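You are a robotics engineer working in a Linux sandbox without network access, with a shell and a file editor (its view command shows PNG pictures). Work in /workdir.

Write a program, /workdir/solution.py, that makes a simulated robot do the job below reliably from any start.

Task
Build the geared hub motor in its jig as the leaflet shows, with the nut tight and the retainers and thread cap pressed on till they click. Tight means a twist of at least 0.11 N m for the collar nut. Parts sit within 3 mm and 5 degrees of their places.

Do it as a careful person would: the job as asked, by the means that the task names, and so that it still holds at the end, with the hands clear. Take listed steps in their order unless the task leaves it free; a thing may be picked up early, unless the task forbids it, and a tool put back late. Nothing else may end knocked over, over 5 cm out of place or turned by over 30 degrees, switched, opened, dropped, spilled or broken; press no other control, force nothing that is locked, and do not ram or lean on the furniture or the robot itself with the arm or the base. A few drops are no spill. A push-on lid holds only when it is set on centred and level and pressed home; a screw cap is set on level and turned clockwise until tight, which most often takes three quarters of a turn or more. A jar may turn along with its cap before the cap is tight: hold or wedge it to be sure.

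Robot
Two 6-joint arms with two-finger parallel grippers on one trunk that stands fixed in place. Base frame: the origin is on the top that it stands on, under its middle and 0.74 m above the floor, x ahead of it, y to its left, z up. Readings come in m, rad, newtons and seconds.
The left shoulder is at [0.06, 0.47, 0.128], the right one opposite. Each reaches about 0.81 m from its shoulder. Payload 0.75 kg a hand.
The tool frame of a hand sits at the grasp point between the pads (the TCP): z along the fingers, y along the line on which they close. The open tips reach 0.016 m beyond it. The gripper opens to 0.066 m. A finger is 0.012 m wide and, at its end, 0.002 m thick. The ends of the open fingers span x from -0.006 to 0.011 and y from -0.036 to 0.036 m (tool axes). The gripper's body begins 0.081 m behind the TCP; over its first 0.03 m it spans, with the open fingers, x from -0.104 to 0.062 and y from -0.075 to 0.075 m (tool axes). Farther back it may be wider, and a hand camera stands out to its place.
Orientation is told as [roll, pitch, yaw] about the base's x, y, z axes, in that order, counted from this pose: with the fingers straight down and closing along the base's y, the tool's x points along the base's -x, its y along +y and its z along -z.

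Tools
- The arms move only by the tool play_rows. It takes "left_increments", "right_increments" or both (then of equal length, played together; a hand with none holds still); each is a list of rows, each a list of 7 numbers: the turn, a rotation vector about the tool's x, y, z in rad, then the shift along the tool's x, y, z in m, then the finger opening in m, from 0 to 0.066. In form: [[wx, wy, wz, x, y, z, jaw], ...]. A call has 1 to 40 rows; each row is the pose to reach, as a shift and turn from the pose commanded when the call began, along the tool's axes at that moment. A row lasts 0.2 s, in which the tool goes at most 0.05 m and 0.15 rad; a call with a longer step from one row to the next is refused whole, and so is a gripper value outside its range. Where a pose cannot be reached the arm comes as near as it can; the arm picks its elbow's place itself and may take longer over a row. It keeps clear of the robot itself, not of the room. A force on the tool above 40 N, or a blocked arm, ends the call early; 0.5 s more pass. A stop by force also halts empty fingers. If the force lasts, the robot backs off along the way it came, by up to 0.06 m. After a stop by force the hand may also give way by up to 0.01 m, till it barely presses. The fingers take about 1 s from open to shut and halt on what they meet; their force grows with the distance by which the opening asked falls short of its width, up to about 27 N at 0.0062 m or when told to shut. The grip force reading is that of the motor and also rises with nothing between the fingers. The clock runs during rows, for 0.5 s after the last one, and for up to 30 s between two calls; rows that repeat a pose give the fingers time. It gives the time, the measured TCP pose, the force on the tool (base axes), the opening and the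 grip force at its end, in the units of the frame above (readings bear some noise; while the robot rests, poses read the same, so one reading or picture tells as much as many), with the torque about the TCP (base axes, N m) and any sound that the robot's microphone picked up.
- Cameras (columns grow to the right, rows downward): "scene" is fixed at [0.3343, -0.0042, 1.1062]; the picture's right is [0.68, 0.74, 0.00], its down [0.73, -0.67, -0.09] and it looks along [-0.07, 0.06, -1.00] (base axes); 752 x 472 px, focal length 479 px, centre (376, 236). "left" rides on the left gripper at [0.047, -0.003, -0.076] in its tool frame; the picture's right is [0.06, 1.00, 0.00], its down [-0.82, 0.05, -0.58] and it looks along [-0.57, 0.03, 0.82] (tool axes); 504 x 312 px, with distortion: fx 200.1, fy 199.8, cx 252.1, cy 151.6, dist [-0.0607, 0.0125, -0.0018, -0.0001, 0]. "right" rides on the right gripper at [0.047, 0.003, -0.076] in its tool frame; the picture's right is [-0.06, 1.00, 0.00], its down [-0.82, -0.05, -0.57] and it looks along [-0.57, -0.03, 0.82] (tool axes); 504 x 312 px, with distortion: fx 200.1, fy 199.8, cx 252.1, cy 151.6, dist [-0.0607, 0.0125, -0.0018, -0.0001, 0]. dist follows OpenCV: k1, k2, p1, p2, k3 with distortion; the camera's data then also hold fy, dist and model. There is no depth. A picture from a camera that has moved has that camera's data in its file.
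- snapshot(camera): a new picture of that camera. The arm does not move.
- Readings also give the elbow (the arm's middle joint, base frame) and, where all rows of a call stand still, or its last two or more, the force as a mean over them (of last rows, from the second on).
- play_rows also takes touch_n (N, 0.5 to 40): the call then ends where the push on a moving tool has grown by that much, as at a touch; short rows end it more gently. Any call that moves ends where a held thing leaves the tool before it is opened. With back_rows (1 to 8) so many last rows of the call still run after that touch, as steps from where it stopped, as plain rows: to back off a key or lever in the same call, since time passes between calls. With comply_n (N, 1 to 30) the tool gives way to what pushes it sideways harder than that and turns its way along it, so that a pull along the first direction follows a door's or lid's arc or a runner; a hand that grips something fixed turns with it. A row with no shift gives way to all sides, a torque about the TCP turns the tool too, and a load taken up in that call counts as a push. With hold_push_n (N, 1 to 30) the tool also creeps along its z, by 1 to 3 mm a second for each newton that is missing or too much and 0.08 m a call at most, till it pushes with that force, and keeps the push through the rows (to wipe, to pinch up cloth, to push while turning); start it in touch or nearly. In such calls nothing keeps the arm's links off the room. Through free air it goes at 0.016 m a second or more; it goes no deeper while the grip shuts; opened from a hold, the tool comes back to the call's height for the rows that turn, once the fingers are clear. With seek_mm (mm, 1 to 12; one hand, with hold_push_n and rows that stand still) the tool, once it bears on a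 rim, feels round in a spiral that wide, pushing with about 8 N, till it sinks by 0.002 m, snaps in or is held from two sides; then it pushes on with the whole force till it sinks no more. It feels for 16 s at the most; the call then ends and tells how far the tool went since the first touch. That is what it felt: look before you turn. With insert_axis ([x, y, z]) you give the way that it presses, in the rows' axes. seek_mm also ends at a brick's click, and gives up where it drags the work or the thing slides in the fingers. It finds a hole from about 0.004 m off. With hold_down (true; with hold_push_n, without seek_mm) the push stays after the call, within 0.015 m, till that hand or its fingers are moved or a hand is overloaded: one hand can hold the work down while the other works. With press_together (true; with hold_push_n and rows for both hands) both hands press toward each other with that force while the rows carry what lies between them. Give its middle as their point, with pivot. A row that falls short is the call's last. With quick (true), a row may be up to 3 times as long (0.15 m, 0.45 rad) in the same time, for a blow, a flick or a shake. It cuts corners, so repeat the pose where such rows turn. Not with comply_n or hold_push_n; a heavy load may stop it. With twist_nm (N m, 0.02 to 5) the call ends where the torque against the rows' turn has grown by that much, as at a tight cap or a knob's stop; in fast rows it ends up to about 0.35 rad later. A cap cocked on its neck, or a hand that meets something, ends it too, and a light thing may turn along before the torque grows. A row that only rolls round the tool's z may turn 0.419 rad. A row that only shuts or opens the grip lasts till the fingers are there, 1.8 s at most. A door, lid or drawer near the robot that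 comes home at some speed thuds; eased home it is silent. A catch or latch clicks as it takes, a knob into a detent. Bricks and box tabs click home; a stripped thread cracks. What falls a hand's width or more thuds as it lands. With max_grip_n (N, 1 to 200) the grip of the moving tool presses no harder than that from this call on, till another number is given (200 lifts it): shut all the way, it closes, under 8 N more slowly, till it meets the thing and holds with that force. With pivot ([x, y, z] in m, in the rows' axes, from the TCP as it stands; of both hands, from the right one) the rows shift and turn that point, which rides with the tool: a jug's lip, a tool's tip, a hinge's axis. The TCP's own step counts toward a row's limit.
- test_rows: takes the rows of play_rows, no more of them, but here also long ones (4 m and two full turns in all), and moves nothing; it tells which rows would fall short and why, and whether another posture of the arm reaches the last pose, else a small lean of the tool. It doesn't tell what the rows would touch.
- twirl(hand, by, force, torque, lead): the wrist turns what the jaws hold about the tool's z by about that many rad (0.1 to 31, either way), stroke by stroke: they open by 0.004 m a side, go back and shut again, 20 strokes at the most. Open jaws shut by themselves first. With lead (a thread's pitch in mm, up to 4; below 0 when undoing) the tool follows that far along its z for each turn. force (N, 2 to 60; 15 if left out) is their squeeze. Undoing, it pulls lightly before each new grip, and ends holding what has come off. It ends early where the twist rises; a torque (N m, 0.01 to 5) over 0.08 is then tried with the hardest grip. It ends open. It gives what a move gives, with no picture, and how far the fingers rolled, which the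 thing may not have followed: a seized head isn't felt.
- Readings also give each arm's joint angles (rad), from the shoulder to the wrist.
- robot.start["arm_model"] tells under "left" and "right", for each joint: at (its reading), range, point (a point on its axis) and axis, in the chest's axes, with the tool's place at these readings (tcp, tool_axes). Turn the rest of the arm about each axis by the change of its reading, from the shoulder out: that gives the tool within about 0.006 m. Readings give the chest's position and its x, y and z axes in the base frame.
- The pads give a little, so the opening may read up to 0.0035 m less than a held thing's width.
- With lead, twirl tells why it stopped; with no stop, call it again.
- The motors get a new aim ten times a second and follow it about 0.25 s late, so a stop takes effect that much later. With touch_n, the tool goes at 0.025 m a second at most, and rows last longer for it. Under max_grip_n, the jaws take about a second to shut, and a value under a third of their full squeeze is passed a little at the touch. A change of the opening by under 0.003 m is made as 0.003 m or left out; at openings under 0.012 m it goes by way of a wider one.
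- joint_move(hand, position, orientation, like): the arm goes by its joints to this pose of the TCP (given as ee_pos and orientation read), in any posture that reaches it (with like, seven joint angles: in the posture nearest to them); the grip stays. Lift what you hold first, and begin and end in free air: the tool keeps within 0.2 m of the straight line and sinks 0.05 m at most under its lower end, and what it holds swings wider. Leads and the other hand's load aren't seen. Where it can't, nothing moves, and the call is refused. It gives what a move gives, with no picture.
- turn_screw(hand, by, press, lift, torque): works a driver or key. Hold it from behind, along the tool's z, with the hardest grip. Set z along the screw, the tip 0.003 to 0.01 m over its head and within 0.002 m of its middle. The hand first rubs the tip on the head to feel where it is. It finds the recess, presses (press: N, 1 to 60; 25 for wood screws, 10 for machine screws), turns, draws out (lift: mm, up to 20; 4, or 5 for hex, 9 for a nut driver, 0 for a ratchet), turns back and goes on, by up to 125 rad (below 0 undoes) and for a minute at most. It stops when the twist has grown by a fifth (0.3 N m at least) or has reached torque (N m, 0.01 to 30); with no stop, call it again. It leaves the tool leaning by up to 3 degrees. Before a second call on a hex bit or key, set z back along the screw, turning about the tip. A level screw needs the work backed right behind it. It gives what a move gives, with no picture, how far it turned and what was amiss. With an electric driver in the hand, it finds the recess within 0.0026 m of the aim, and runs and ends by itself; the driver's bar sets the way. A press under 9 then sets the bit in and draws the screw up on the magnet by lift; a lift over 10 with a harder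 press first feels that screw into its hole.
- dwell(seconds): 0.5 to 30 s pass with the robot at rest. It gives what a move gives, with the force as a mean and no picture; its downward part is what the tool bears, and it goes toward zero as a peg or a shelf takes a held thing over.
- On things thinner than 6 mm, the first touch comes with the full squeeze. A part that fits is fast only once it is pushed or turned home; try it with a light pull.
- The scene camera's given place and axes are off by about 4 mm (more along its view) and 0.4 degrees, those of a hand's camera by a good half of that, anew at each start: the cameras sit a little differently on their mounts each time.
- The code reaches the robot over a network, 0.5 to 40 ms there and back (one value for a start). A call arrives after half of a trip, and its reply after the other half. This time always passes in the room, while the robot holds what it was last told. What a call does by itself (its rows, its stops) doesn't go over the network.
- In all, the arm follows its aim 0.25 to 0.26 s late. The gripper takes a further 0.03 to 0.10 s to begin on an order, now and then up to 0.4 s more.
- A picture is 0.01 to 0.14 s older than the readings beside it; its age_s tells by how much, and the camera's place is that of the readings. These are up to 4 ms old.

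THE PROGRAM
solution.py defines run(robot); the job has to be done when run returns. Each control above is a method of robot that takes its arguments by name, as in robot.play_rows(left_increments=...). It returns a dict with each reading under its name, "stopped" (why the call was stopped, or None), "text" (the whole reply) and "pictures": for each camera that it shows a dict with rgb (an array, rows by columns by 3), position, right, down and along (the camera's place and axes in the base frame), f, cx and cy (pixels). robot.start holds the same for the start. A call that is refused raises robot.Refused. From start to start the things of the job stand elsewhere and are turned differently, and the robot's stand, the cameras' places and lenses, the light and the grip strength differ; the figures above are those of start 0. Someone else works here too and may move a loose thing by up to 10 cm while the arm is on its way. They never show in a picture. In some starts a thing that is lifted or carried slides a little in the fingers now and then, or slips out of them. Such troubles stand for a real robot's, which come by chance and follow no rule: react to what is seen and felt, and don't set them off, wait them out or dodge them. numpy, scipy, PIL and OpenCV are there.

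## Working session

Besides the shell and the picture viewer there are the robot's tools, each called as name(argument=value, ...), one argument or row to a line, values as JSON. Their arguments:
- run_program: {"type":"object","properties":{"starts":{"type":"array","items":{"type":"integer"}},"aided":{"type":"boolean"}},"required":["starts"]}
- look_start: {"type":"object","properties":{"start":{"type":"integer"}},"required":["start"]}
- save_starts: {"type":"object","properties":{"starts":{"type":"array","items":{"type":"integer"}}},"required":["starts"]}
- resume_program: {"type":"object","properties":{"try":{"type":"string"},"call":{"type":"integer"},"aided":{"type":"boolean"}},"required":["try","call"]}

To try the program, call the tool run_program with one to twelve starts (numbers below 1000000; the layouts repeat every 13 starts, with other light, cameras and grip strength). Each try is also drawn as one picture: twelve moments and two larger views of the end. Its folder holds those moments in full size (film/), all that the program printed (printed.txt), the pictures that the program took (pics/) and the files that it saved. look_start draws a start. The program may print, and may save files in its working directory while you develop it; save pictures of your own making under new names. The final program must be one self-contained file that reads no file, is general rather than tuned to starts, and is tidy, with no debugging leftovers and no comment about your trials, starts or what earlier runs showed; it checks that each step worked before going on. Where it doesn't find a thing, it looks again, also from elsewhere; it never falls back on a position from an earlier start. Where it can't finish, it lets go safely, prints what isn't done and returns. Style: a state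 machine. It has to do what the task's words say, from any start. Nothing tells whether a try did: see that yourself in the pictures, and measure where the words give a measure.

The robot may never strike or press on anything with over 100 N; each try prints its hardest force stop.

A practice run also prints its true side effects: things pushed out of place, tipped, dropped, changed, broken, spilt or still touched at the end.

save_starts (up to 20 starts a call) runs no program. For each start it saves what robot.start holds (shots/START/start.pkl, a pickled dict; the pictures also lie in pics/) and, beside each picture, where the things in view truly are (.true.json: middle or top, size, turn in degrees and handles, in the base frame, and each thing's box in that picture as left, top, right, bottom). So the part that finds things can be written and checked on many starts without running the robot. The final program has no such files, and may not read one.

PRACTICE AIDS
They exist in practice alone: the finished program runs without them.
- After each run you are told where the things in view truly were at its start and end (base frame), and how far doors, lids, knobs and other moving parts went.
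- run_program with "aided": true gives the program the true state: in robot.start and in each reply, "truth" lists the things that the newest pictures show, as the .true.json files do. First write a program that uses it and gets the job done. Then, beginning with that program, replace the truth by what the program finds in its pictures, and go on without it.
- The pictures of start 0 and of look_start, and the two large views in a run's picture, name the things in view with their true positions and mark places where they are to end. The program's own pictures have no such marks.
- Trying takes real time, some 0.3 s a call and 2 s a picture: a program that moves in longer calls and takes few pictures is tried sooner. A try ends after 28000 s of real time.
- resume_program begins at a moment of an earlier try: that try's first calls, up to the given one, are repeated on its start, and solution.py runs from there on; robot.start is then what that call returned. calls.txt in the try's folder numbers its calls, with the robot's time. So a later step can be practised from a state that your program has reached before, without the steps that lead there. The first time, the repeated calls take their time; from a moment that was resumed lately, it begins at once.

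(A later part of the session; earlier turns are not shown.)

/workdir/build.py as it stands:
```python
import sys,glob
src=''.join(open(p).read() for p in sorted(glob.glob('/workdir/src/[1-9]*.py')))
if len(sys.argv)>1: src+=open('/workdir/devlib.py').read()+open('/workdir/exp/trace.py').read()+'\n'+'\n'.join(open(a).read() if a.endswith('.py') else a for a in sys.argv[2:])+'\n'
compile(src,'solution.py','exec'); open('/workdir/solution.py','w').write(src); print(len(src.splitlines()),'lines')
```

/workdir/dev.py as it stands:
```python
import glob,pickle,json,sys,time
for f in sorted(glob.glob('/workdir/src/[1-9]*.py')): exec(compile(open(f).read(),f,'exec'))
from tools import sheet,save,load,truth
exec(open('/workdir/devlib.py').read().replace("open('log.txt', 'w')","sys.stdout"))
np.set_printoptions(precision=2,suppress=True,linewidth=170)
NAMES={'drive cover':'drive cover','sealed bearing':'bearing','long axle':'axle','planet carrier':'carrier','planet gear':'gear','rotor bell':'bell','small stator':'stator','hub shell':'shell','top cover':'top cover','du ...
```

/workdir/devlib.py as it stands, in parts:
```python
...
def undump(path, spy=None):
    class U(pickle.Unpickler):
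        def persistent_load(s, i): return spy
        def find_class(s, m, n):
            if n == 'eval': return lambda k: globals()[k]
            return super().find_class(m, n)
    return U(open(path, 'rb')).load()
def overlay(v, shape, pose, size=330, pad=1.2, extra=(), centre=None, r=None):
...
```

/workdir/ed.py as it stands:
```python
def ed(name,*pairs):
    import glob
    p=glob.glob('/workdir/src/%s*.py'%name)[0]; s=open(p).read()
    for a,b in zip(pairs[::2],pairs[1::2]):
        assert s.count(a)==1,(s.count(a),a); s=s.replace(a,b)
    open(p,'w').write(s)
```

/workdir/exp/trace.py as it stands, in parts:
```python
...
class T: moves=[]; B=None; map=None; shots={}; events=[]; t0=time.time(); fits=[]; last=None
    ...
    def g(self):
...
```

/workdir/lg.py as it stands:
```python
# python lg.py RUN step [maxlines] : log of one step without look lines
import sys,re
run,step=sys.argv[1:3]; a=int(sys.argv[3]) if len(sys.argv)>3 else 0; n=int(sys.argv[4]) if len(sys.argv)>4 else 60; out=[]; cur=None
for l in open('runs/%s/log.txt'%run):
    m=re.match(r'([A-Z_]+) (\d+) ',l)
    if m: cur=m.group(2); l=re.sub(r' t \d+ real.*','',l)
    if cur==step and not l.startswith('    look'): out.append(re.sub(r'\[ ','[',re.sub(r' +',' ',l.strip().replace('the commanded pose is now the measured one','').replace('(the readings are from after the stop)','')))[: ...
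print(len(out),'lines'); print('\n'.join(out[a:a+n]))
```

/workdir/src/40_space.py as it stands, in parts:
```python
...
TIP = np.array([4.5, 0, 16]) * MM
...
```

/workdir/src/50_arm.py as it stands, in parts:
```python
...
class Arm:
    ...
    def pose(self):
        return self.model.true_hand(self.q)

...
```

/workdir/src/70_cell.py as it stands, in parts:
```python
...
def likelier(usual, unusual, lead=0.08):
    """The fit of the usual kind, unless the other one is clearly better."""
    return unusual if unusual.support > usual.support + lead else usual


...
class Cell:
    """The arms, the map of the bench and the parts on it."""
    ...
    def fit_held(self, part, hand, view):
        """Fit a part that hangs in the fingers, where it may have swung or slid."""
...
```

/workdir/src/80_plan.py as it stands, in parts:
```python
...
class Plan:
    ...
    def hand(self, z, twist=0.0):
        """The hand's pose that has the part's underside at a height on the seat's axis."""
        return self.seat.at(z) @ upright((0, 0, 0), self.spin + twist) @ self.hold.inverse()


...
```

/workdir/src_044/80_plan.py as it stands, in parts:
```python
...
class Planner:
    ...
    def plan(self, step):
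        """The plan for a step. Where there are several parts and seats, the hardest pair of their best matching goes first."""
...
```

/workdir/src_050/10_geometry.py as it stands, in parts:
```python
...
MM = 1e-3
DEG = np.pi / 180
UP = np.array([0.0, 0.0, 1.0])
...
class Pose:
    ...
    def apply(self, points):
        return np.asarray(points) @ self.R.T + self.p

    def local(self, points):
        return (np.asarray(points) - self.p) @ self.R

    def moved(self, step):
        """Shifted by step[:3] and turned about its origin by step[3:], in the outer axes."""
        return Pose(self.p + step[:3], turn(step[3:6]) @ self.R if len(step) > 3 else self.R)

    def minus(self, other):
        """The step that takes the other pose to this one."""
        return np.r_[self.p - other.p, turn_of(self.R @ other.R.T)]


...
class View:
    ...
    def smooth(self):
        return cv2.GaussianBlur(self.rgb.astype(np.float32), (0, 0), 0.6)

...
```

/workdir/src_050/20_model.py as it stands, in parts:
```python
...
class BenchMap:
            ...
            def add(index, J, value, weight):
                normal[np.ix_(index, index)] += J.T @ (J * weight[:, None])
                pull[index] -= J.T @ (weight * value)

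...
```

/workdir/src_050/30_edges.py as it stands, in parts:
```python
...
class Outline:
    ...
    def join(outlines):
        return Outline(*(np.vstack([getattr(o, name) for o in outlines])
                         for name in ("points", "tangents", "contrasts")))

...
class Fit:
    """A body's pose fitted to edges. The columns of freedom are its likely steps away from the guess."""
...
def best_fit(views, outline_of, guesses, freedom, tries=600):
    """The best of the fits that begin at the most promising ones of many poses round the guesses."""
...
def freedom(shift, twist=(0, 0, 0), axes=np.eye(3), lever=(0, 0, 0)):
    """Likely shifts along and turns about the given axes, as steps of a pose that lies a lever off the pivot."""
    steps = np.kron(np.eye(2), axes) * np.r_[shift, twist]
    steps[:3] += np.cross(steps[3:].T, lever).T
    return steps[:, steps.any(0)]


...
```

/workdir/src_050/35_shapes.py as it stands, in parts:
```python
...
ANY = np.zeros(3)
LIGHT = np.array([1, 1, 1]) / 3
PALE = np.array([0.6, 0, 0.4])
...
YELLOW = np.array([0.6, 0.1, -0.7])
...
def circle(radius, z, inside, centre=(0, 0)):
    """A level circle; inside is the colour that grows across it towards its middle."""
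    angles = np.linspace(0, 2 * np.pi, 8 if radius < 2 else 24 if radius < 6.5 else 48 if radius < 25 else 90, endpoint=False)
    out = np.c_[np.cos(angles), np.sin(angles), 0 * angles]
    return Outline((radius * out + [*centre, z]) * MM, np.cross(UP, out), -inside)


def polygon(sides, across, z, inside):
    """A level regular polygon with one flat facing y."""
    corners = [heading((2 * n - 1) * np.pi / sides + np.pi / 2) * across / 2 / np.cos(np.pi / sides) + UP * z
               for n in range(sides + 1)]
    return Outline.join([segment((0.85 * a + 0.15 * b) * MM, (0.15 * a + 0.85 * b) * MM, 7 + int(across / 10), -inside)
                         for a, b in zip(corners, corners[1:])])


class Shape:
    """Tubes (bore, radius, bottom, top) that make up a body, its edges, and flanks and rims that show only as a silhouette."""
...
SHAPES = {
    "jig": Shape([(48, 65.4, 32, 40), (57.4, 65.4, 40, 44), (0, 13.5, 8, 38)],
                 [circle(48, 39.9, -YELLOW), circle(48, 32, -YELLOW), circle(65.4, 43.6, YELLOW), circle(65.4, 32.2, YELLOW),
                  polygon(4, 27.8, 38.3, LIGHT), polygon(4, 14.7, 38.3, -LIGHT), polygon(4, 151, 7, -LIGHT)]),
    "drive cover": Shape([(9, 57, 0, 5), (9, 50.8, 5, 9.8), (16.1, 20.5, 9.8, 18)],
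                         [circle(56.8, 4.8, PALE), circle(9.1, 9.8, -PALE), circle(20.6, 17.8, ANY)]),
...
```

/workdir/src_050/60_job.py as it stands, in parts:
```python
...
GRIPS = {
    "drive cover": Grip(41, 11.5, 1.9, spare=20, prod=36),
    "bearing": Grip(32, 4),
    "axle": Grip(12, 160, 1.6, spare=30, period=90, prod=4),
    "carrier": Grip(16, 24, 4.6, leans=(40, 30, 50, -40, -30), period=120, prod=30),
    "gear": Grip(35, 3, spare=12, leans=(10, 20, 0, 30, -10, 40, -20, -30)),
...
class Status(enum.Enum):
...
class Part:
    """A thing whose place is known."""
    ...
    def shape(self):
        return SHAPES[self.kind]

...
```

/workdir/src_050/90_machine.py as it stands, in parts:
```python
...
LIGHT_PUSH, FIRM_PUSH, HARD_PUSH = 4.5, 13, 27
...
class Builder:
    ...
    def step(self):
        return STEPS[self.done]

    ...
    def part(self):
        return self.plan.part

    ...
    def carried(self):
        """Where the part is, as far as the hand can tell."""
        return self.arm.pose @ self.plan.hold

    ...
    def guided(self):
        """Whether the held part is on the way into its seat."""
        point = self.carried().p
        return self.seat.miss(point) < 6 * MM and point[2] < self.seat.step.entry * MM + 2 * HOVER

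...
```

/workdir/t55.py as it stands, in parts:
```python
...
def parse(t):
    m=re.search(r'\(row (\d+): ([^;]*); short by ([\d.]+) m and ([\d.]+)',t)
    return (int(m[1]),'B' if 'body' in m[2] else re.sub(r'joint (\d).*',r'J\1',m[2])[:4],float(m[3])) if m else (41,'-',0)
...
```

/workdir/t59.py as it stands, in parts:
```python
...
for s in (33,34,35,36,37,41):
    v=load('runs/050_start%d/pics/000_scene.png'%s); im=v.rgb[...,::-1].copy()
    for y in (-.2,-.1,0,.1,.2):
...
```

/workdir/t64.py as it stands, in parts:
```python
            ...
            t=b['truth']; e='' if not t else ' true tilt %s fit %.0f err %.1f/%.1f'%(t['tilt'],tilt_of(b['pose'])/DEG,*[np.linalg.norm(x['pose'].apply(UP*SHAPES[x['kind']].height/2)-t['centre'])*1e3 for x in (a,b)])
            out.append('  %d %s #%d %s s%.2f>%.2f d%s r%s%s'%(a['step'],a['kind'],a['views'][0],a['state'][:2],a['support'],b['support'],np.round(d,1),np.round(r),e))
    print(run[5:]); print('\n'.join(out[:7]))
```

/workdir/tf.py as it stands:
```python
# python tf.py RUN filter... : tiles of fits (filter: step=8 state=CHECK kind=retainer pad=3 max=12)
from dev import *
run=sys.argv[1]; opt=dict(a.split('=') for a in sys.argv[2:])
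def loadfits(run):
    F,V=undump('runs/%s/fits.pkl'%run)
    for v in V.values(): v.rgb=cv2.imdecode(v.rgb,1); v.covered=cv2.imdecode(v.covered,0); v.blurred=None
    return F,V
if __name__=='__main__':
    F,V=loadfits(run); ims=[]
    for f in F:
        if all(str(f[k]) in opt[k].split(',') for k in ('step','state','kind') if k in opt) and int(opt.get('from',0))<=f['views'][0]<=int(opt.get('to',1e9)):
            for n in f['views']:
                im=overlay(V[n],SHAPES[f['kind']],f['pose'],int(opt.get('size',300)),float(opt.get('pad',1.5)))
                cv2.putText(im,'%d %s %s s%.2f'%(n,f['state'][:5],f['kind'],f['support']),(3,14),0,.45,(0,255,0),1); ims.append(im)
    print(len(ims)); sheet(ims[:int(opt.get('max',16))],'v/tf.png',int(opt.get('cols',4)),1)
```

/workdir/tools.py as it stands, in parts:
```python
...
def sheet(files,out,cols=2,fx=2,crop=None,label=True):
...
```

View /workdir/runs/048_start29/film.png

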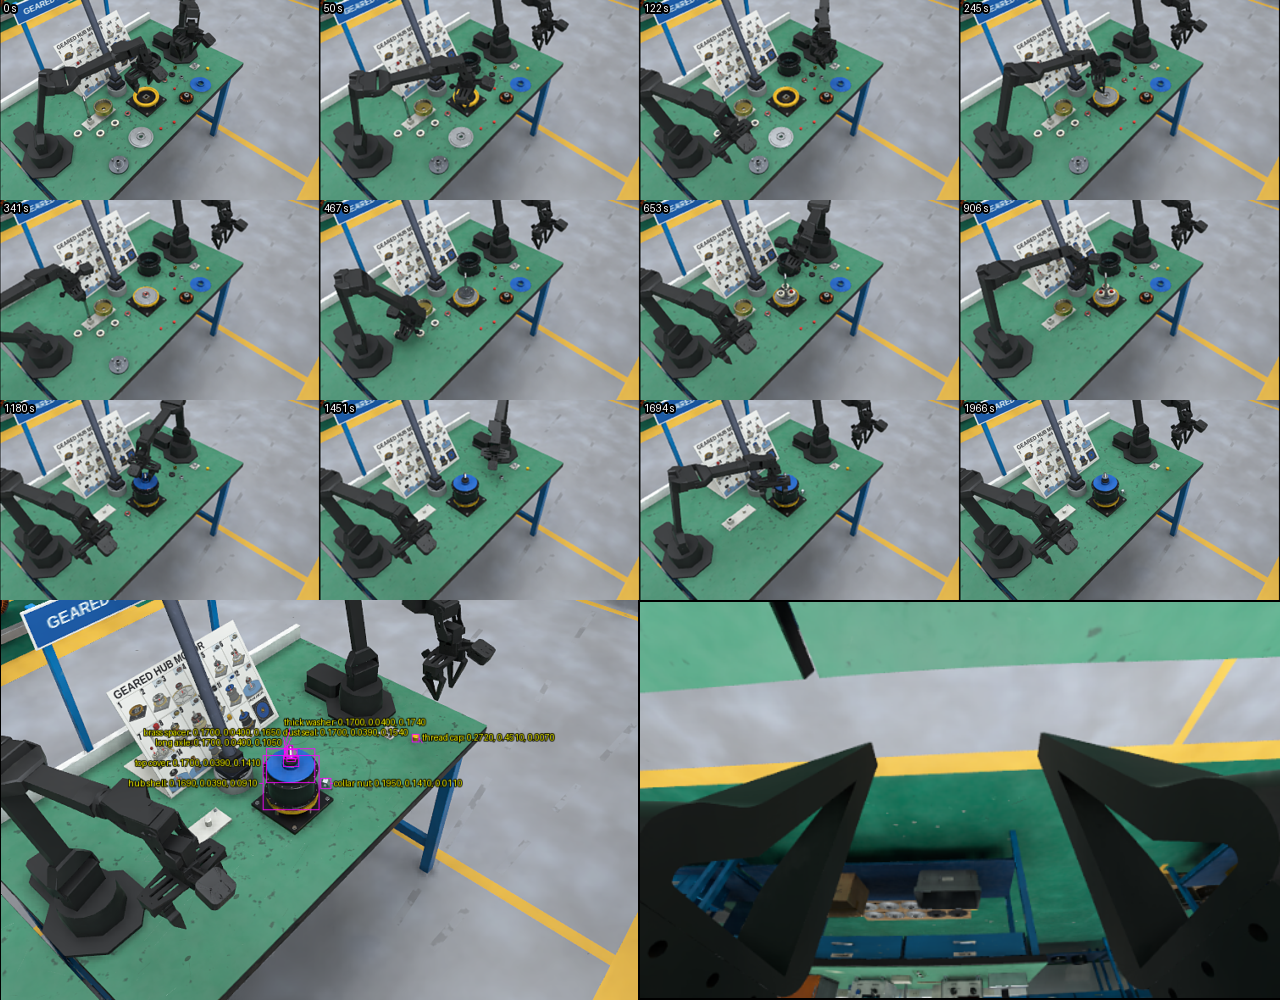

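```bash
cd /workdir; cat > t65.py <<'E'
import sys; sys.argv=['x','']
from tf import *
D=[]
for r in sorted(glob.glob('runs/050_start*')+glob.glob('runs/048_start*')):
    F,V=undump(r+'/fits.pkl'); seen=set()
    for f in F:
        if f['kind']=='nut' and f['state'] in('REACH','GRASP','CARRY','CHECK','TIGHTEN') and (f['state'] not in seen) and f['support']>.4:
            seen.add(f['state']); vs=[V[n] for n in f['views']]
            for v in vs:
                if v.rgb.ndim<3: v.rgb=cv2.imdecode(v.rgb,1); v.covered=cv2.imdecode(v.covered,0)
            D.append((f,vs))
print(len(D))
tubes=[(5.5, 12, 0, 2.5), (5.5, 10.5, 2.5, 13.5)]
def test(name,edges,rims=()):
    sh=Shape(tubes,edges,rims=rims); S={}
    for f,vs in D:
        fit=Fit(vs,sh.outline,f['pose'],freedom([.5*MM,.5*MM,0],[0,0,2*DEG]),(1.5,1.5)); S.setdefault(f['state'],[]).append(fit.support)
    print(name,' '.join('%s %.2f/%.2f'%(k[:3],np.mean(v),np.min(v)) for k,v in S.items()),flush=True)
for a in (19.8,20.1,20.4,20.7): test('hex %.1f'%a,[polygon(6,a,13.5,PALE)])
for a in (10.2,10.5,10.8,11.1): test('in %.1f'%a,[polygon(6,a,13.5,-PALE)])
for r in (11.7,12,12.3):
  for z in (0.5,1.5,2.5): test('collar %.1f %.1f'%(r,z),[polygon(6,20.2,13.5,PALE),polygon(6,10.6,13.5,-PALE),circle(r,z,ANY)])
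E
python t65.py; python tf.py 050_start38 step=18 state=REACH,CHECK,TIGHTEN,CARRY kind=nut max=8 cols=4 size=330 pad=1.2
```

```text
70
hex 19.8 REA 0.84/0.66 GRA 0.83/0.55 CAR 0.75/0.47 CHE 0.77/0.56 TIG 0.80/0.43
hex 20.1 REA 0.78/0.63 GRA 0.69/0.48 CAR 0.81/0.48 CHE 0.82/0.72 TIG 0.79/0.64
hex 20.4 REA 0.66/0.54 GRA 0.67/0.21 CAR 0.85/0.48 CHE 0.81/0.63 TIG 0.70/0.52
hex 20.7 REA 0.56/0.46 GRA 0.68/0.50 CAR 0.76/0.41 CHE 0.74/0.66 TIG 0.61/0.44
in 10.2 REA 0.93/0.73 GRA 0.80/0.50 CAR 0.47/0.33 CHE 0.47/0.39 TIG 0.44/0.33
in 10.5 REA 1.00/0.94 GRA 1.00/1.00 CAR 0.70/0.44 CHE 0.61/0.53 TIG 0.68/0.48
in 10.8 REA 0.98/0.85 GRA 1.00/0.98 CAR 0.93/0.67 CHE 0.74/0.59 TIG 0.96/0.83
in 11.1 REA 0.78/0.52 GRA 0.77/0.48 CAR 0.96/0.67 CHE 0.75/0.59 TIG 0.96/0.86
collar 11.7 0.5 REA 0.82/0.74 GRA 0.73/0.59 CAR 0.72/0.40 CHE 0.72/0.62 TIG 0.69/0.47
collar 11.7 1.5 REA 0.82/0.76 GRA 0.72/0.59 CAR 0.71/0.56 CHE 0.71/0.61 TIG 0.70/0.52
collar 11.7 2.5 REA 0.70/0.64 GRA 0.69/0.56 CAR 0.70/0.49 CHE 0.65/0.56 TIG 0.65/0.48
collar 12.0 0.5 REA 0.78/0.71 GRA 0.72/0.63 CAR 0.70/0.37 CHE 0.70/0.61 TIG 0.67/0.45
collar 12.0 1.5 REA 0.78/0.67 GRA 0.74/0.62 CAR 0.71/0.45 CHE 0.69/0.60 TIG 0.67/0.45
collar 12.0 2.5 REA 0.77/0.68 GRA 0.72/0.64 CAR 0.70/0.55 CHE 0.67/0.58 TIG 0.66/0.48
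collar 12.3 0.5 REA 0.79/0.70 GRA 0.69/0.62 CAR 0.66/0.45 CHE 0.70/0.62 TIG 0.67/0.40
collar 12.3 1.5 REA 0.81/0.72 GRA 0.72/0.62 CAR 0.70/0.39 CHE 0.71/0.62 TIG 0.67/0.41
collar 12.3 2.5 REA 0.81/0.71 GRA 0.74/0.62 CAR 0.69/0.47 CHE 0.70/0.61 TIG 0.66/0.45
12
```

View /workdir/v/tf.png

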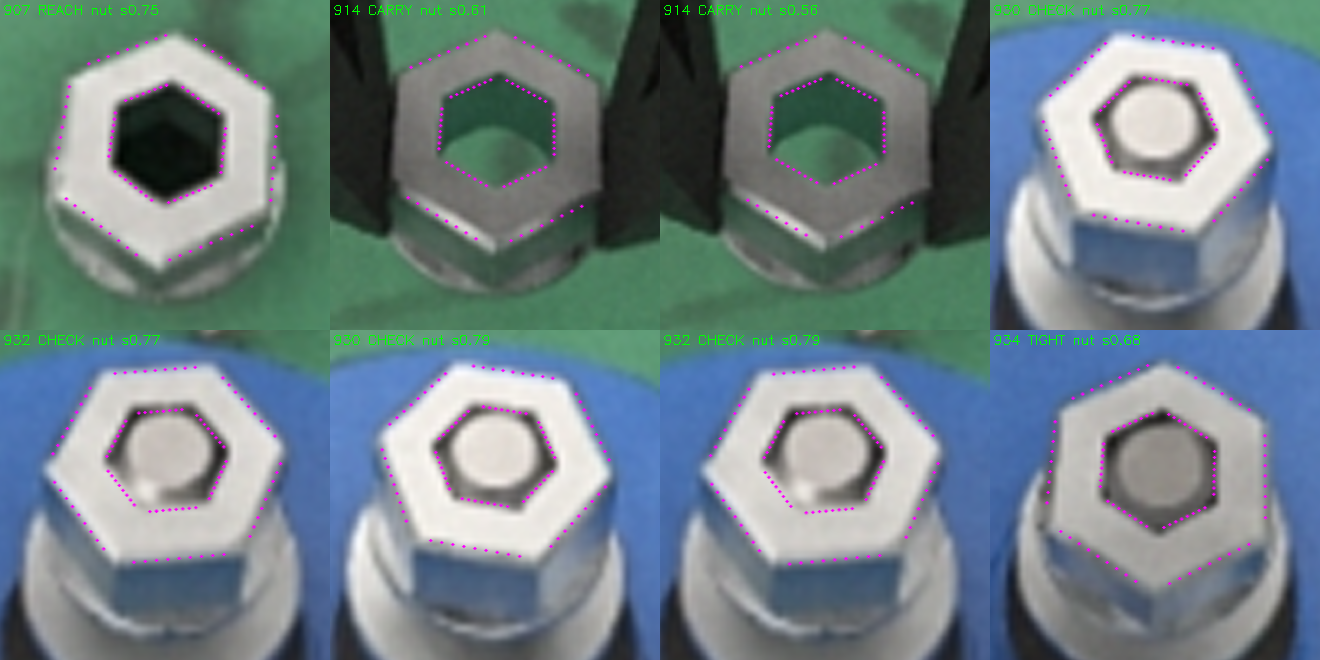

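```bash
cd /workdir; python - <<'E'
from ed import ed
ed('35','[polygon(6, 20.6, 13.5, PALE), polygon(6, 10.8, 13.5, -PALE)]','[polygon(6, 20.1, 13.5, PALE), polygon(6, 10.9, 13.5, -PALE), circle(11.7, 1, ANY)]')
ed('70','''    def fit_held(self, part, hand, view):
        """Fit a part that hangs in the fingers, where it may have swung or slid."""''','''    def fit_held(self, part, hand, view, touched):
        """Fit a part that hangs in the fingers, where it may have slid down or, if it has touched something, swung."""''',
'''        slid = freedom([3 * MM, aside, 3 * MM], [roll, 10 * DEG, 1 * DEG], hand.R, lever)
        return likelier(best_fit([view], outline, [part.pose], kept), best_fit([view], outline, [part.pose], slid, 3000), 0.12)
''','''        swung = freedom([3 * MM, aside, 3 * MM], [roll, 10 * DEG, 1 * DEG], hand.R, lever)
        down = hand.R @ (-hand.R[2] * [1, 0, 1])
        slid = [part.pose.moved(down * far * MM) for far in range(4, 11, 2)]
        fit = likelier(best_fit([view], outline, [part.pose], kept), best_fit([view], outline, slid, kept), 0.1)
        return likelier(fit, best_fit([view], outline, [part.pose], swung, 3000), 0.12) if touched else fit
''')
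ed('90','''fit = self.cell.fit_held(part, hand, view)''','''fit = self.cell.fit_held(part, hand, view, self.touched)''',
'''        self.plan.hold, part.status = hold, Status.HELD
''','''        self.plan.hold, part.status, self.touched = hold, Status.HELD, False
''','''        self.plan, self.last_seen, self.fastened = None, None, False
''','''        self.plan, self.last_seen, self.touched, self.fastened = None, None, False, False
''','''        firm = min(FIRM_PUSH, GRIPS[step.kind].force / 2)
''','''        firm, self.touched = min(FIRM_PUSH, GRIPS[step.kind].force / 2), True
''','''        part.pose, guided = self.carried(), self.guided()
''','''        part.pose, guided, self.touched = self.carried(), self.guided(), True
''')
E
cat > t66.py <<'E'
import sys; sys.argv=['x','']
from tf import *
C=Cell.__new__(Cell); E={}
for run in sorted(glob.glob('runs/050_start*')+glob.glob('runs/048_start2[689]')+glob.glob('runs/048_start30')):
    F,V=undump(run+'/fits.pkl'); out=[]; touched=set()
    for a,b in zip(F,F[1:]):
        if a['state'] in('CARRY','ALIGN') and a['views']==b['views'] and b['tries']==3000 and a['kind']==b['kind'] and (a['step'],a['state']) not in touched:
            touched.add((a['step'],a['state'])); v=V[a['views'][0]]; v.rgb=cv2.imdecode(v.rgb,1); v.covered=cv2.imdecode(v.covered,0)
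            p=Part(a['kind'],a['guess']); f=C.fit_held(p,a['hand'],v,False); H=a['hand']; g=a['guess']; tip=H.apply(TIP); d=(f.pose.apply(g.local(tip))-tip)@H.R*1e3; r=f.pose.minus(g)[3:]@H.R/DEG
            t=b['truth']; err=np.linalg.norm(f.pose.apply(UP*p.shape.height/2)-t['centre'])*1e3 if t else -1
            E.setdefault(a['kind'],[]).append((f.support,abs(r[1])))
            if np.linalg.norm(d)>1.8 or abs(r[1])>4 or 2.5<err<20: out.append('  %s %s s%.2f>%.2f d%s r%s err %.1f'%(a['kind'],a['state'][:2],a['support'],f.support,np.round(d,1),np.round(r),err))
    print(run[5:],'|'.join(out),flush=True)
for k,v in E.items(): print(k,np.round(np.mean(v,0),2),np.round(np.min(v,0)[0],2),end='; ')
E
python t66.py
```

```text
048_start26   carrier AL s0.21>0.69 d[3.8 0.1 4.5] r[0. 1. 0.] err 0.6|  shell AL s0.35>0.37 d[-0.6  0.2  0.7] r[-1. -1. -0.] err 2.7|  top cover AL s0.37>0.82 d[0.1 0.  4.6] r[-0.  0. -0.] err 1.0
048_start28   bell CA s0.63>0.66 d[-0.4 -1.4  0.2] r[1. 4. 1.] err 0.9|  bell AL s0.67>0.71 d[-0.  -0.4  0. ] r[-1.  1.  0.] err 2.7|  shell CA s0.31>0.44 d[-0.3  2.8  4.1] r[ 3. -1. -0.] err 2.9|  shell AL s0.40>0.39 d[-0.4  0.3  0.2] r[0. 0. 0.] err 2.8
048_start29   stator AL s0.78>0.98 d[0.7 0.  4. ] r[-0.  0.  0.] err 0.8|  shell CA s0.33>0.40 d[-1.2  1.6  1.3] r[ 1. -1.  1.] err 2.4|  shell AL s0.36>0.47 d[-0.2  1.9  2.7] r[2. 1. 1.] err 2.7|  seal AL s0.99>0.93 d[ 0.1  0.  -0.5] r[-0. -2. -0.] err 2.7
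048_start30   gear AL s0.75>0.87 d[-3.4 -0.1  4.7] r[-0.  0. -0.] err 1.2|  shell CA s0.31>0.43 d[ 0.6 -1.5  0.9] r[1. 0. 1.] err 0.6
050_start33 
050_start34   bell CA s0.70>0.70 d[-0.  -1.6  0.4] r[2. 7. 0.] err 0.9|  nut CA s0.59>0.98 d[-1.6  0.2  3.3] r[-0.  0.  0.] err -1.0|  nut AL s0.79>0.96 d[-0.1  0.  -0.1] r[-0. -4. -0.] err -1.0
050_start35   bell CA s0.74>0.74 d[-0.2 -1.4  0.3] r[2. 4. 1.] err 0.8|  shell AL s0.36>0.36 d[-0.4  0.1  1. ] r[-2. -3. -1.] err 2.8|  nut CA s0.59>1.00 d[-1.5  0.   3.3] r[ 0.  0. -0.] err -1.0|  nut AL s0.78>0.87 d[ 0.4  0.  -0.4] r[ 0.  4. -0.] err -1.0|  cap CA s0.65>0.86 d[-1.6  0.   2.9] r[-0. -1.  0.] err -1.0
050_start36   bell CA s0.63>0.63 d[-0.1 -0.9  0.2] r[1. 4. 1.] err 1.3|  shell AL s0.49>0.49 d[-0.1 -0.   0.1] r[ 0.  0. -0.] err 3.3
050_start37   carrier AL s0.20>0.57 d[ 3.2 -0.1  3.9] r[-0.  0. -0.] err 0.6|  gear AL s0.24>0.72 d[ 1.9 -0.   3.5] r[-0.  1.  0.] err 1.2|  top cover AL s0.80>0.80 d[0.3 0.  2.7] r[ 0. -0.  0.] err 0.7|  washer AL s0.75>0.75 d[-0.1 -0.   0.2] r[ 0.  2. -0.] err 3.9|  cap CA s0.59>0.75 d[-1.2  0.1  3.2] r[-0. -0.  0.] err -1.0
050_start38   bell CA s0.70>0.70 d[-0.2 -1.9  0.3] r[1. 4. 1.] err 0.7|  cap CA s0.53>0.65 d[-1.1  0.1  3.3] r[ 0.  1. -0.] err -1.0|  cap AL s0.57>0.80 d[-1.  -0.   3.3] r[-0.  1.  0.] err -1.0
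050_start39   stator CA s0.85>0.85 d[0.3 0.  2.8] r[-0. -0.  0.] err 0.8|  shell CA s0.46>0.46 d[-1.2  0.8  1.3] r[1. 0. 2.] err 1.8
050_start40   gear AL s0.70>0.70 d[1.5 0.1 1.2] r[-0. -0.  0.] err 2.9|  bell CA s0.68>0.68 d[-0.2 -1.8  0.3] r[1. 4. 1.] err 0.9|  bell AL s0.53>0.53 d[ 0.5 -0.1  0.4] r[ 2.  5. -1.] err 1.0|  shell AL s0.47>0.47 d[-1.4  0.9  1.1] r[1. 0. 2.] err 1.1|  top cover AL s0.37>0.82 d[0.1 0.1 4.7] r[-0.  0.  0.] err 0.7|  seal AL s0.85>0.85 d[-0.8  0.   0.8] r[ 0. -5.  0.] err 2.2|  cap CA s0.59>0.70 d[-1.3  0.   3.1] r[ 0. -0. -0.] err -1.0
050_start41   bell CA s0.59>0.59 d[-0.3 -2.   0.4] r[1. 4. 1.] err 0.5|  nut CA s0.87>0.99 d[-0.6 -0.   0.1] r[-0. -5. -0.] err -1.0
050_start42   cap CA s0.51>0.65 d[-1.9  0.1  3.2] r[ 0. -1.  0.] err -1.0|  cap AL s0.53>0.77 d[-1.3  0.1  3.4] r[ 0.  3. -0.] err -1.0
drive cover [0.84 0.17] 0.64; bearing [0.87 0.45] 0.68; axle [0.86 0.14] 0.76; carrier [0.62 0.24] 0.39; gear [0.77 0.57] 0.49; retainer [0.91 0.58] 0.63; bell [0.66 2.45] 0.53; stator [0.83 0.39] 0.59; shell [0.42 0.8 ] 0.31; top cover [0.83 0.2 ] 0.74; seal [0.96 0.75] 0.84; spacer [0.73 0.6 ] 0.61; washer [0.88 0.98] 0.58; nut [0.87 2.3 ] 0.53; cap [0.73 0.77] 0.57; 
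```

```bash
cd /workdir; python - <<'E'
import sys; sys.argv=['x','']
from tf import *
ims=[]
for r in (35,37,38,40,42,41):
    F,V=loadfits('050_start%d'%r)
    for st in ('GRASP','CARRY'):
        f=[f for f in F if f['kind']=='cap' and f['state']==st][0]
        im=overlay(V[f['views'][0]],SHAPES['cap'],f['pose'],250,1.1); cv2.putText(im,'%d %s s%.2f'%(r,st,f['support']),(3,14),0,.45,(0,0,255),1); ims.append(im)
sheet(ims,'v/tf.png',6,1)
E
```

```text
(no output)
```

View /workdir/v/tf.png

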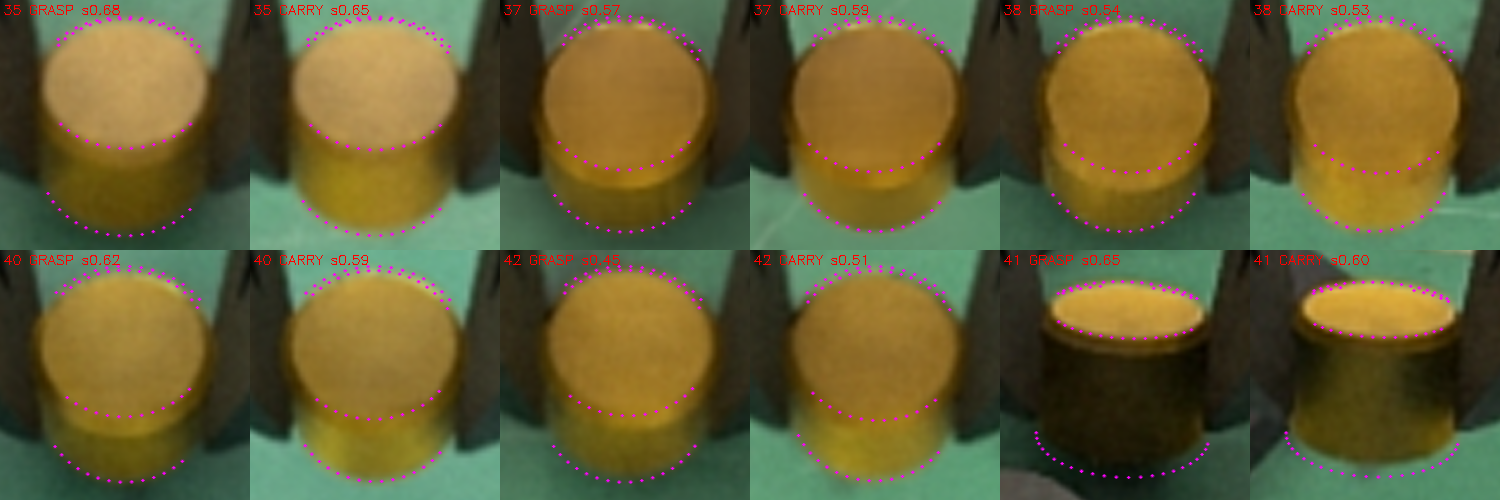

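```bash
cd /workdir; cat > t67.py <<'E'
import sys; kind=sys.argv[1]; sys.argv=['x','']
from tf import *
D=[]
for r in sorted(glob.glob('runs/050_start*')+glob.glob('runs/048_start*')):
    F,V=undump(r+'/fits.pkl'); seen=set()
    for f in F:
        if f['kind']==kind and f['state'] in('REACH','GRASP','CARRY') and (f['state'] not in seen) and f['support']>.4:
            seen.add(f['state']); vs=[V[n] for n in f['views']]
            for v in vs:
                if v.rgb.ndim<3: v.rgb=cv2.imdecode(v.rgb,1); v.covered=cv2.imdecode(v.covered,0)
                sm=v.smooth(); v.smooth=(lambda sm=sm:sm)
            D.append((f,vs,f['guess'] if f['state']=='CARRY' else f['pose']))
old=SHAPES[kind]
M={'cap':([7.9,14.2,8.8,.5,8.9,13.4],lambda a:Shape([(0,a[4],a[3],a[5]),(0,8,0,a[1]-.2)],[circle(a[0],a[1],ANY),circle(a[2],a[3],YELLOW)],[(9,2,12,YELLOW)],[circle(a[4],a[5],YELLOW)])),
 'spacer':([9.9,13.6,6.6,13.6],lambda a:Shape([(6.2,10,0,min(a[1],a[3]))],[circle(a[0],a[1],YELLOW),circle(a[2],a[3],-YELLOW)],[(10,1,12,YELLOW)])),
 'washer':([14.8,3.8,7,3.9],lambda a:Shape([(6.9,15,0,min(a[1],a[3]))],[circle(a[0],a[1],ANY),circle(a[2],a[3],-LIGHT)])),
 'nut':([20.1,13.5,10.9,13.5,11.7,1],lambda a:Shape([(5.5,12,0,2.5),(5.5,10.5,2.5,min(a[1],a[3]))],[polygon(6,a[0],a[1],PALE),polygon(6,a[2],a[3],-PALE),circle(a[4],a[5],ANY)]))}
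a,make=M[kind]; a=np.array(a,float)
def score(a,show=False):
    sh=make(a); S={}
    for f,vs,g in D:
        fit=Fit(vs,sh.outline,g,freedom([.7*MM,.7*MM,0],[0,0,2*DEG]),(1.5,1.5)); S.setdefault(f['state'],[]).append(fit.support)
    if show: print(kind,a.round(2),' '.join('%s %.2f/%.2f'%(k[:3],np.mean(v),np.min(v)) for k,v in S.items()),flush=True)
    return np.mean(sum(S.values(),[]))
best=score(a,True)
for step in (.4,.4,.2,.2,.1):
    for i in range(len(a)):
        for s in (1,-1):
            while True:
                b=a.copy(); b[i]+=s*step*(1 if i%2 else .5); sc=score(b)
                if sc<=best+.002: break
                a,best=b,sc
score(a,True)
E
for k in cap spacer washer nut; do python t67.py $k & done; wait; nproc
```

```text
nut [20.1 13.5 10.9 13.5 11.7  1. ] REA 0.81/0.64 GRA 0.75/0.59 CAR 0.69/0.53
cap [ 7.9 14.2  8.8  0.5  8.9 13.4] REA 0.68/0.50 GRA 0.60/0.46 CAR 0.59/0.41
washer [14.8  3.8  7.   3.9] REA 0.94/0.79 GRA 0.87/0.64 CAR 0.74/0.30
spacer [ 9.9 13.6  6.6 13.6] REA 0.85/0.49 GRA 0.64/0.38 CAR 0.69/0.48
washer [14.6  4.2  7.1  4.1] REA 0.97/0.86 GRA 0.87/0.65 CAR 0.82/0.47
spacer [ 9.9 14.   6.4 13.2] REA 0.88/0.59 GRA 0.74/0.52 CAR 0.75/0.58
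nut [19.5 13.5 10.7 13.7 11.5  1. ] REA 0.93/0.81 GRA 0.95/0.82 CAR 0.92/0.61
cap [ 7.9  14.4   8.95  2.1   8.7  13.  ] REA 0.72/0.42 GRA 0.80/0.64 CAR 0.84/0.62
2
```

```bash
cd /workdir; python - <<'E'
from ed import ed
ed('35','[polygon(6, 20.1, 13.5, PALE), polygon(6, 10.9, 13.5, -PALE), circle(11.7, 1, ANY)]','[polygon(6, 19.7, 13.5, PALE), polygon(6, 10.8, 13.6, -PALE), circle(11.5, 1, ANY)]',
'''Shape([(0, 9, 0.5, 13.4), (0, 8, 0, 14)],
                 [circle(7.9, 14.2, ANY), circle(8.8, 0.5, YELLOW)], [(9, 1, 13, YELLOW)], [circle(8.9, 13.4, YELLOW)])''',
'''Shape([(0, 8.9, 1.9, 13), (0, 8, 0, 14)],
                 [circle(7.9, 14.3, ANY), circle(8.9, 1.9, YELLOW)], [(9, 2, 12, YELLOW)], [circle(8.7, 13, YELLOW)])''',
'[circle(9.9, 13.6, YELLOW), circle(6.6, 13.6, -YELLOW)]','[circle(9.9, 13.9, YELLOW), circle(6.4, 13.5, -YELLOW)]',
'[circle(14.8, 3.8, ANY), circle(7, 3.9, -LIGHT)]','[circle(14.6, 4.1, ANY), circle(7.1, 4.1, -LIGHT)]')
E
python t66.py | sed 's/bell[^|]*|*//g; s/shell[^|]*|*//g' | cut -c1-420; python lg.py 050_start39 4 | cut -c1-150 | sed -n 10,60p
```

```text
048_start26   carrier AL s0.21>0.69 d[3.8 0.1 4.5] r[0. 1. 0.] err 0.6|    top cover AL s0.37>0.82 d[0.1 0.  4.6] r[-0.  0. -0.] err 1.0
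048_start28         
048_start29   stator AL s0.78>0.98 d[0.7 0.  4. ] r[-0.  0.  0.] err 0.8|      seal AL s0.99>0.93 d[ 0.1  0.  -0.5] r[-0. -2. -0.] err 2.7
048_start30   gear AL s0.75>0.87 d[-3.4 -0.1  4.7] r[-0.  0. -0.] err 1.2|  
050_start33 
050_start34     nut AL s0.79>0.92 d[-0.1 -0.  -0.3] r[-0. -6. -0.] err -1.0
050_start35       nut AL s0.78>0.81 d[ 0.6  0.  -0.6] r[-0.  6. -0.] err -1.0
050_start36     
050_start37   carrier AL s0.20>0.57 d[ 3.2 -0.1  3.9] r[-0.  0. -0.] err 0.6|  gear AL s0.24>0.72 d[ 1.9 -0.   3.5] r[-0.  1.  0.] err 1.2|  top cover AL s0.80>0.80 d[0.3 0.  2.7] r[ 0. -0.  0.] err 0.7|  washer AL s0.75>0.74 d[-0.1 -0.1  0.2] r[ 0.  1. -0.] err 4.0
050_start38     nut AL s0.61>0.64 d[-0.3 -0.  -0.3] r[ 0. -6.  0.] err -1.0
050_start39   stator CA s0.85>0.85 d[0.3 0.  2.8] r[-0. -0.  0.] err 0.8|    nut AL s0.85>0.97 d[ 0.5 -0.  -0.2] r[ 0.  4. -0.] err -1.0
050_start40   gear AL s0.70>0.70 d[1.5 0.1 1.2] r[-0. -0.  0.] err 2.9|        top cover AL s0.37>0.82 d[0.1 0.1 4.7] r[-0.  0.  0.] err 0.7|  seal AL s0.85>0.85 d[-0.8  0.   0.8] r[ 0. -5.  0.] err 2.2
050_start41   
050_start42   cap AL s0.53>0.80 d[0.4 0.  0.4] r[-0.  4. -0.] err -1.0
drive cover [0.84 0.17] 0.64; bearing [0.87 0.45] 0.68; axle [0.86 0.14] 0.76; carrier [0.62 0.24] 0.39; gear [0.77 0.57] 0.49; retainer [0.91 0.58] 0.63; 
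fit gear s0.88 n155 at [99.4 -346. 0. ] d [-0.4 0.2 0. ] [0. 0. 0.] tilt 0.0 ERR [-0.2 0. 0. ] tilt 0
236 tip [5.8 22.5 44.2] F [0.1 -0.3 -2.8] T -0.01 w 33.9
CARRY 4 gear call 236
fit gear s0.92 n154 at [105.6 -323.1 38.9] d [0. 0.2 -0.4] [0.8 -0.2 -0. ] tilt 1.2 ERR [0. -0.3 -0.1] tilt 0
fit gear s0.89 n155 at [105.4 -323.6 38.1] d [-0.1 -0.3 -1.2] [-1.6 0.4 -0. ] tilt 1.3 ERR [-0.1 -0.5 -0.9] tilt 0
ALIGN 4 gear call 240
fit gear s0.84 n154 at [162.1 9.2 104. ] d [-0.1 -0. -0.3] [-0.5 0.3 0.1] tilt 0.6 ERR [0.3 -1. -0. ] tilt 1
fit gear s0.83 n155 at [162.4 9.7 103.3] d [0.2 0.4 -0.9] [1.6 -0.9 0.1] tilt 1.8 ERR [0.5 -0.8 -0.7] tilt 1
242 part [0.2 0.1 96.1] tilt 0.2 F [0.6 0.5 2. ] T -0.07 w 33.9
INSERT 4 gear call 242
243 part [0.2 -0.2 93.8] tilt 0.2 F [0.2 0.2 1.6] T -0.08 w 33.9
244 part [-0.3 0.1 91.1] tilt 0.1 F [0.2 -1. 1.1] T -0.02 w 33.9
245 part [-0.3 0.2 90.3] tilt 0.3 F [-0.1 -1.6 5.9] T -0.04 w 33.9
246 part [0. -0.1 90. ] tilt 0.1 F [-0.7 -5. 5.5] T 0.01 w 33.9
247 part [0. -0.2 89.9] tilt 0.1 F [-1.3 -2.2 4.5] T -0.02 w 33.9
248 part [-0.3 0.3 98. ] tilt 0.1 F [0.3 -0.4 -3.6] T 0.02 w 33.9
ALIGN 4 gear call 248
fit gear s0.84 n154 at [162. 11.7 98. ] d [0.1 0.1 -0.1] [0.7 -0.2 -0. ] tilt 1.1 ERR [0.1 -0.7 -1. ] tilt 1
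fit gear s0.78 n156 at [162.4 12.5 97.3] d [0.5 1. -0.8] [4.8 -2.4 0. ] tilt 5.7 ERR [0.3 -0.3 -1.7] tilt 1
fit carrier s0.63 n168 at [167.9 39.6 63. ] d [0.1 -0.6 0. ] [0. 0. 0.1] tilt 0.0 ERR [0.2 -0.8 0. ] tilt 0
fit carrier s0.65 n168 at [167.9 39.6 63. ] d [0.1 -0.6 0. ] [0. 0. -5.8] tilt 0.0 ERR [0.3 -0.8 0. ] tilt 0
250 part [-0.2 -1. 92.8] tilt 0.1 F [-0.2 -3.1 -0.9] T 0.04 w 33.9
251 part [0.2 0.1 92.9] tilt 0.3 F [-0.5 -3.2 0.3] T 0.04 w 33.9
INSERT 4 gear call 251
252 part [-1.3 -0.3 91.4] tilt 0.1 F [-0.9 0.8 2.3] T -0.02 w 33.9
253 part [-0.4 -0.3 89.3] tilt 0.1 F [1.2 2.6 -0.8] T 0.02 w 33.9
254 part [-0.5 -0.1 89. ] tilt 0.4 F [-1. -4. 5.5] T 0.01 w 33.9
255 part [-0.5 -0.1 89. ] tilt 0.4 F [-0.6 -4. 5.2] T 0.02 w 33.9
256 part [-0.2 0.8 97. ] tilt 0.3 F [1.4 -0.3 -2.8] T 0.00 w 33.9
ALIGN 4 gear call 256
fit gear s0.82 n154 at [162.8 10.7 96.9] d [0. 0.1 -0.1] [0.1 -0.1 0. ] tilt 0.6 ERR [-0. 0.3 -1.1] tilt 1
fit gear s0.80 n156 at [163.2 11.4 96.3] d [0.4 0.8 -0.8] [3.6 -1.8 0. ] tilt 4.3 ERR [0.2 0.7 -1.7] tilt 1
fit carrier s0.61 n176 at [168.1 39.7 63. ] d [0.2 0.1 0. ] [0. 0. 0.] tilt 0.0 ERR [0.4 -0.6 0. ] tilt 0
fit carrier s0.61 n174 at [168.1 39.7 63. ] d [0.2 0.1 0. ] [0. 0. -5.9] tilt 0.0 ERR [0.4 -0.7 0. ] tilt 0
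258 part [0.1 1.5 92.7] tilt 0.3 F [1.3 4.8 -0.5] T 0.01 w 33.9
INSERT 4 gear call 258
259 part [-0.2 0.4 91.4] tilt 0.2 F [-0.9 -3.8 -0.3] T 0.01 w 33.9
260 part [-0.5 0.6 89.5] tilt 0.0 F [-0.4 -1.5 2.3] T -0.02 w 33.9
261 part [-0.6 0.8 88.7] tilt 0.3 F [-1.8 -3.1 4.6] T 0.00 w 33.9
262 part [-0.1 0.7 88.1] tilt 0.1 F [-0.9 -5.8 4.5] T 0.00 w 33.9
263 part [-0.1 0.7 88.1] tilt 0.2 F [-1.3 -5.5 6.7] T 0.03 w 33.9
264 part [-0.8 0.7 88.5] tilt 0.3 F [-0.5 -5.3 9.2] T -0.05 w 33.9
265 part [-1.5 1.4 96.3] tilt 0.2 F [-0.5 0.6 -2.3] T 0.04 w 33.9
ALIGN 4 gear call 265
fit gear s0.85 n154 at [163.6 11.8 96.2] d [0. -0. -0.3] [-1.7 0.7 -0. ] tilt 1.5 ERR [-0.2 0.6 -1.8] tilt 5
fit gear s0.82 n155 at [163.7 12. 95.8] d [0.1 0.1 -0.7] [-1.1 0.5 -0. ] tilt 0.9 ERR [-0.1 0.7 -2.2] tilt 5
fit carrier s0.62 n169 at [168. 39.6 63. ] d [-0. -0.1 0. ] [0. 0. 2.] tilt 0.0 ERR [0.4 -0.8 0. ] tilt 0
fit carrier s0.62 n168 at [168.1 39.6 63. ] d [0. -0.2 0. ] [0. 0. -3.9] tilt 0.0 ERR [0.4 -0.8 0. ] tilt 0
267 part [-0.4 -1.1 92.4] tilt 0.1 F [-0.2 0.1 1.3] T 0.05 w 33.9
268 part [1.1 -0.8 91.5] tilt 0.5 F [0.4 -2.6 -0.7] T 0.04 w 33.9
269 part [0.7 -1. 91.7] tilt 0.2 F [-0.1 -0.7 0.1] T -0.04 w 33.9
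```

```bash
cd /workdir; for s in 34 35 37 38 39 40 41 42; do echo -n "$s: "; awk '/^TIGHTEN/{f=1;next} /^CHECK/{f=0} f&&/ tip /{for(i=1;i<=NF;i++) if($i=="T") t=$(i+1); else if($i=="w") w=$(i+1); if (w<25) printf "%d ", t*100; else printf "."}' runs/050_start$s/log.txt | tr -s '.' | tail -c 230; echo; done
```

```text
34: .-3 0 2 .-1 2 5 .6 4 4 .-3 -1 3 .-2 5 4 8 1 3 4 3 4 2 4 5 5 .-3 4 1 5 1 5 4 2 2 -1 6 0 7 .0 4 -1 3 4 1 1 5 5 3 2 3 2 .2 4 1 3 0 1 3 6 2 0 0 1 1 .-1 0 2 4 2 5 1 2 0 1 4 6 11 20 14 22 12 40 27 14 .
35: .3 4 2 .3 5 6 .0 3 3 .-3 4 4 .-1 2 3 .3 4 0 .0 5 5 3 4 0 2 4 7 0 0 6 4 .0 7 5 4 5 4 2 4 5 2 4 3 4 .4 2 1 5 1 0 2 5 3 2 4 6 10 .7 21 13 21 16 42 28 11 .
37: .2 4 4 .4 5 4 .0 5 7 .0 2 2 .-7 2 7 .5 7 5 4 2 2 4 2 2 0 1 1 6 .0 8 7 2 2 5 -1 7 1 7 5 5 4 .5 1 3 3 4 3 4 7 3 3 3 5 2 .0 1 2 4 2 6 7 1 4 0 3 1 10 .0 21 15 44 33 11 .
38: .4 6 2 .1 5 6 .2 7 7 .0 4 4 .2 4 4 5 1 3 0 3 5 5 4 3 2 .-3 7 1 6 7 1 0 3 6 4 3 1 3 .-3 4 5 4 4 0 3 5 4 2 6 2 3 .3 6 -3 2 4 3 3 3 1 2 4 3 3 .3 1 6 6 1 4 1 3 2 0 5 0 11 10 .2 31 21 2 .
39: .3 1 3 .-3 -1 5 .2 2 2 .4 1 4 .1 3 2 .-3 1 3 6 2 7 5 4 -1 4 5 3 3 .3 5 4 3 7 6 2 4 2 6 4 0 3 .-2 3 3 2 3 5 6 5 3 4 4 3 1 .4 0 4 3 2 3 4 2 5 1 4 1 9 .2 19 22 17 40 35 12 .
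40: .0 4 4 .1 1 1 .-3 3 4 .-1 4 1 .0 1 3 .-2 3 2 3 -1 2 5 4 4 3 2 2 3 .4 5 2 5 1 3 3 3 -1 1 2 3 3 .0 2 5 6 4 1 -1 3 2 2 4 4 1 .4 3 5 -1 0 1 2 5 4 3 -2 3 10 .4 21 17 28 20 -1 .
41: .-3 1 6 .2 3 6 .3 2 2 .0 6 5 .1 5 3 .-1 2 3 2 6 7 3 1 6 1 0 3 5 .1 5 2 5 5 6 7 3 6 4 8 4 6 .-2 3 1 5 4 2 8 3 1 1 1 4 1 .3 5 3 5 1 2 4 1 2 1 5 1 14 13 18 22 18 -5 .
42: .2 2 1 .-4 2 2 .-2 2 2 .2 3 4 .2 3 4 .0 5 2 6 7 4 3 4 4 3 2 6 2 .3 1 -1 1 2 1 3 6 1 3 5 2 0 .-1 4 2 3 1 -1 2 1 2 2 4 3 3 .2 2 1 5 3 2 3 5 -1 6 7 9 15 16 20 18 -5 .
```

```bash
cd /workdir; python t28.py a 3 7 10 2>&1 | cut -c1-250; python build.py dev; cp -r src src_052; python -c "import ast;ast.parse(open('solution.py').read())"; grep -c "" solution.py
```

```text
3 18s missing [] bad [] axle (np.float64(90.0), np.float64(0.3)) jig -0.5 car50 she43
7 20s missing [] bad [] axle (np.float64(90.0), np.float64(0.0)) jig -0.4 car46 she49 spa52
10 21s missing [] bad [] axle (np.float64(92.0), np.float64(0.0)) jig 0.4 car45 she40 nut44
2476 lines
2476
```

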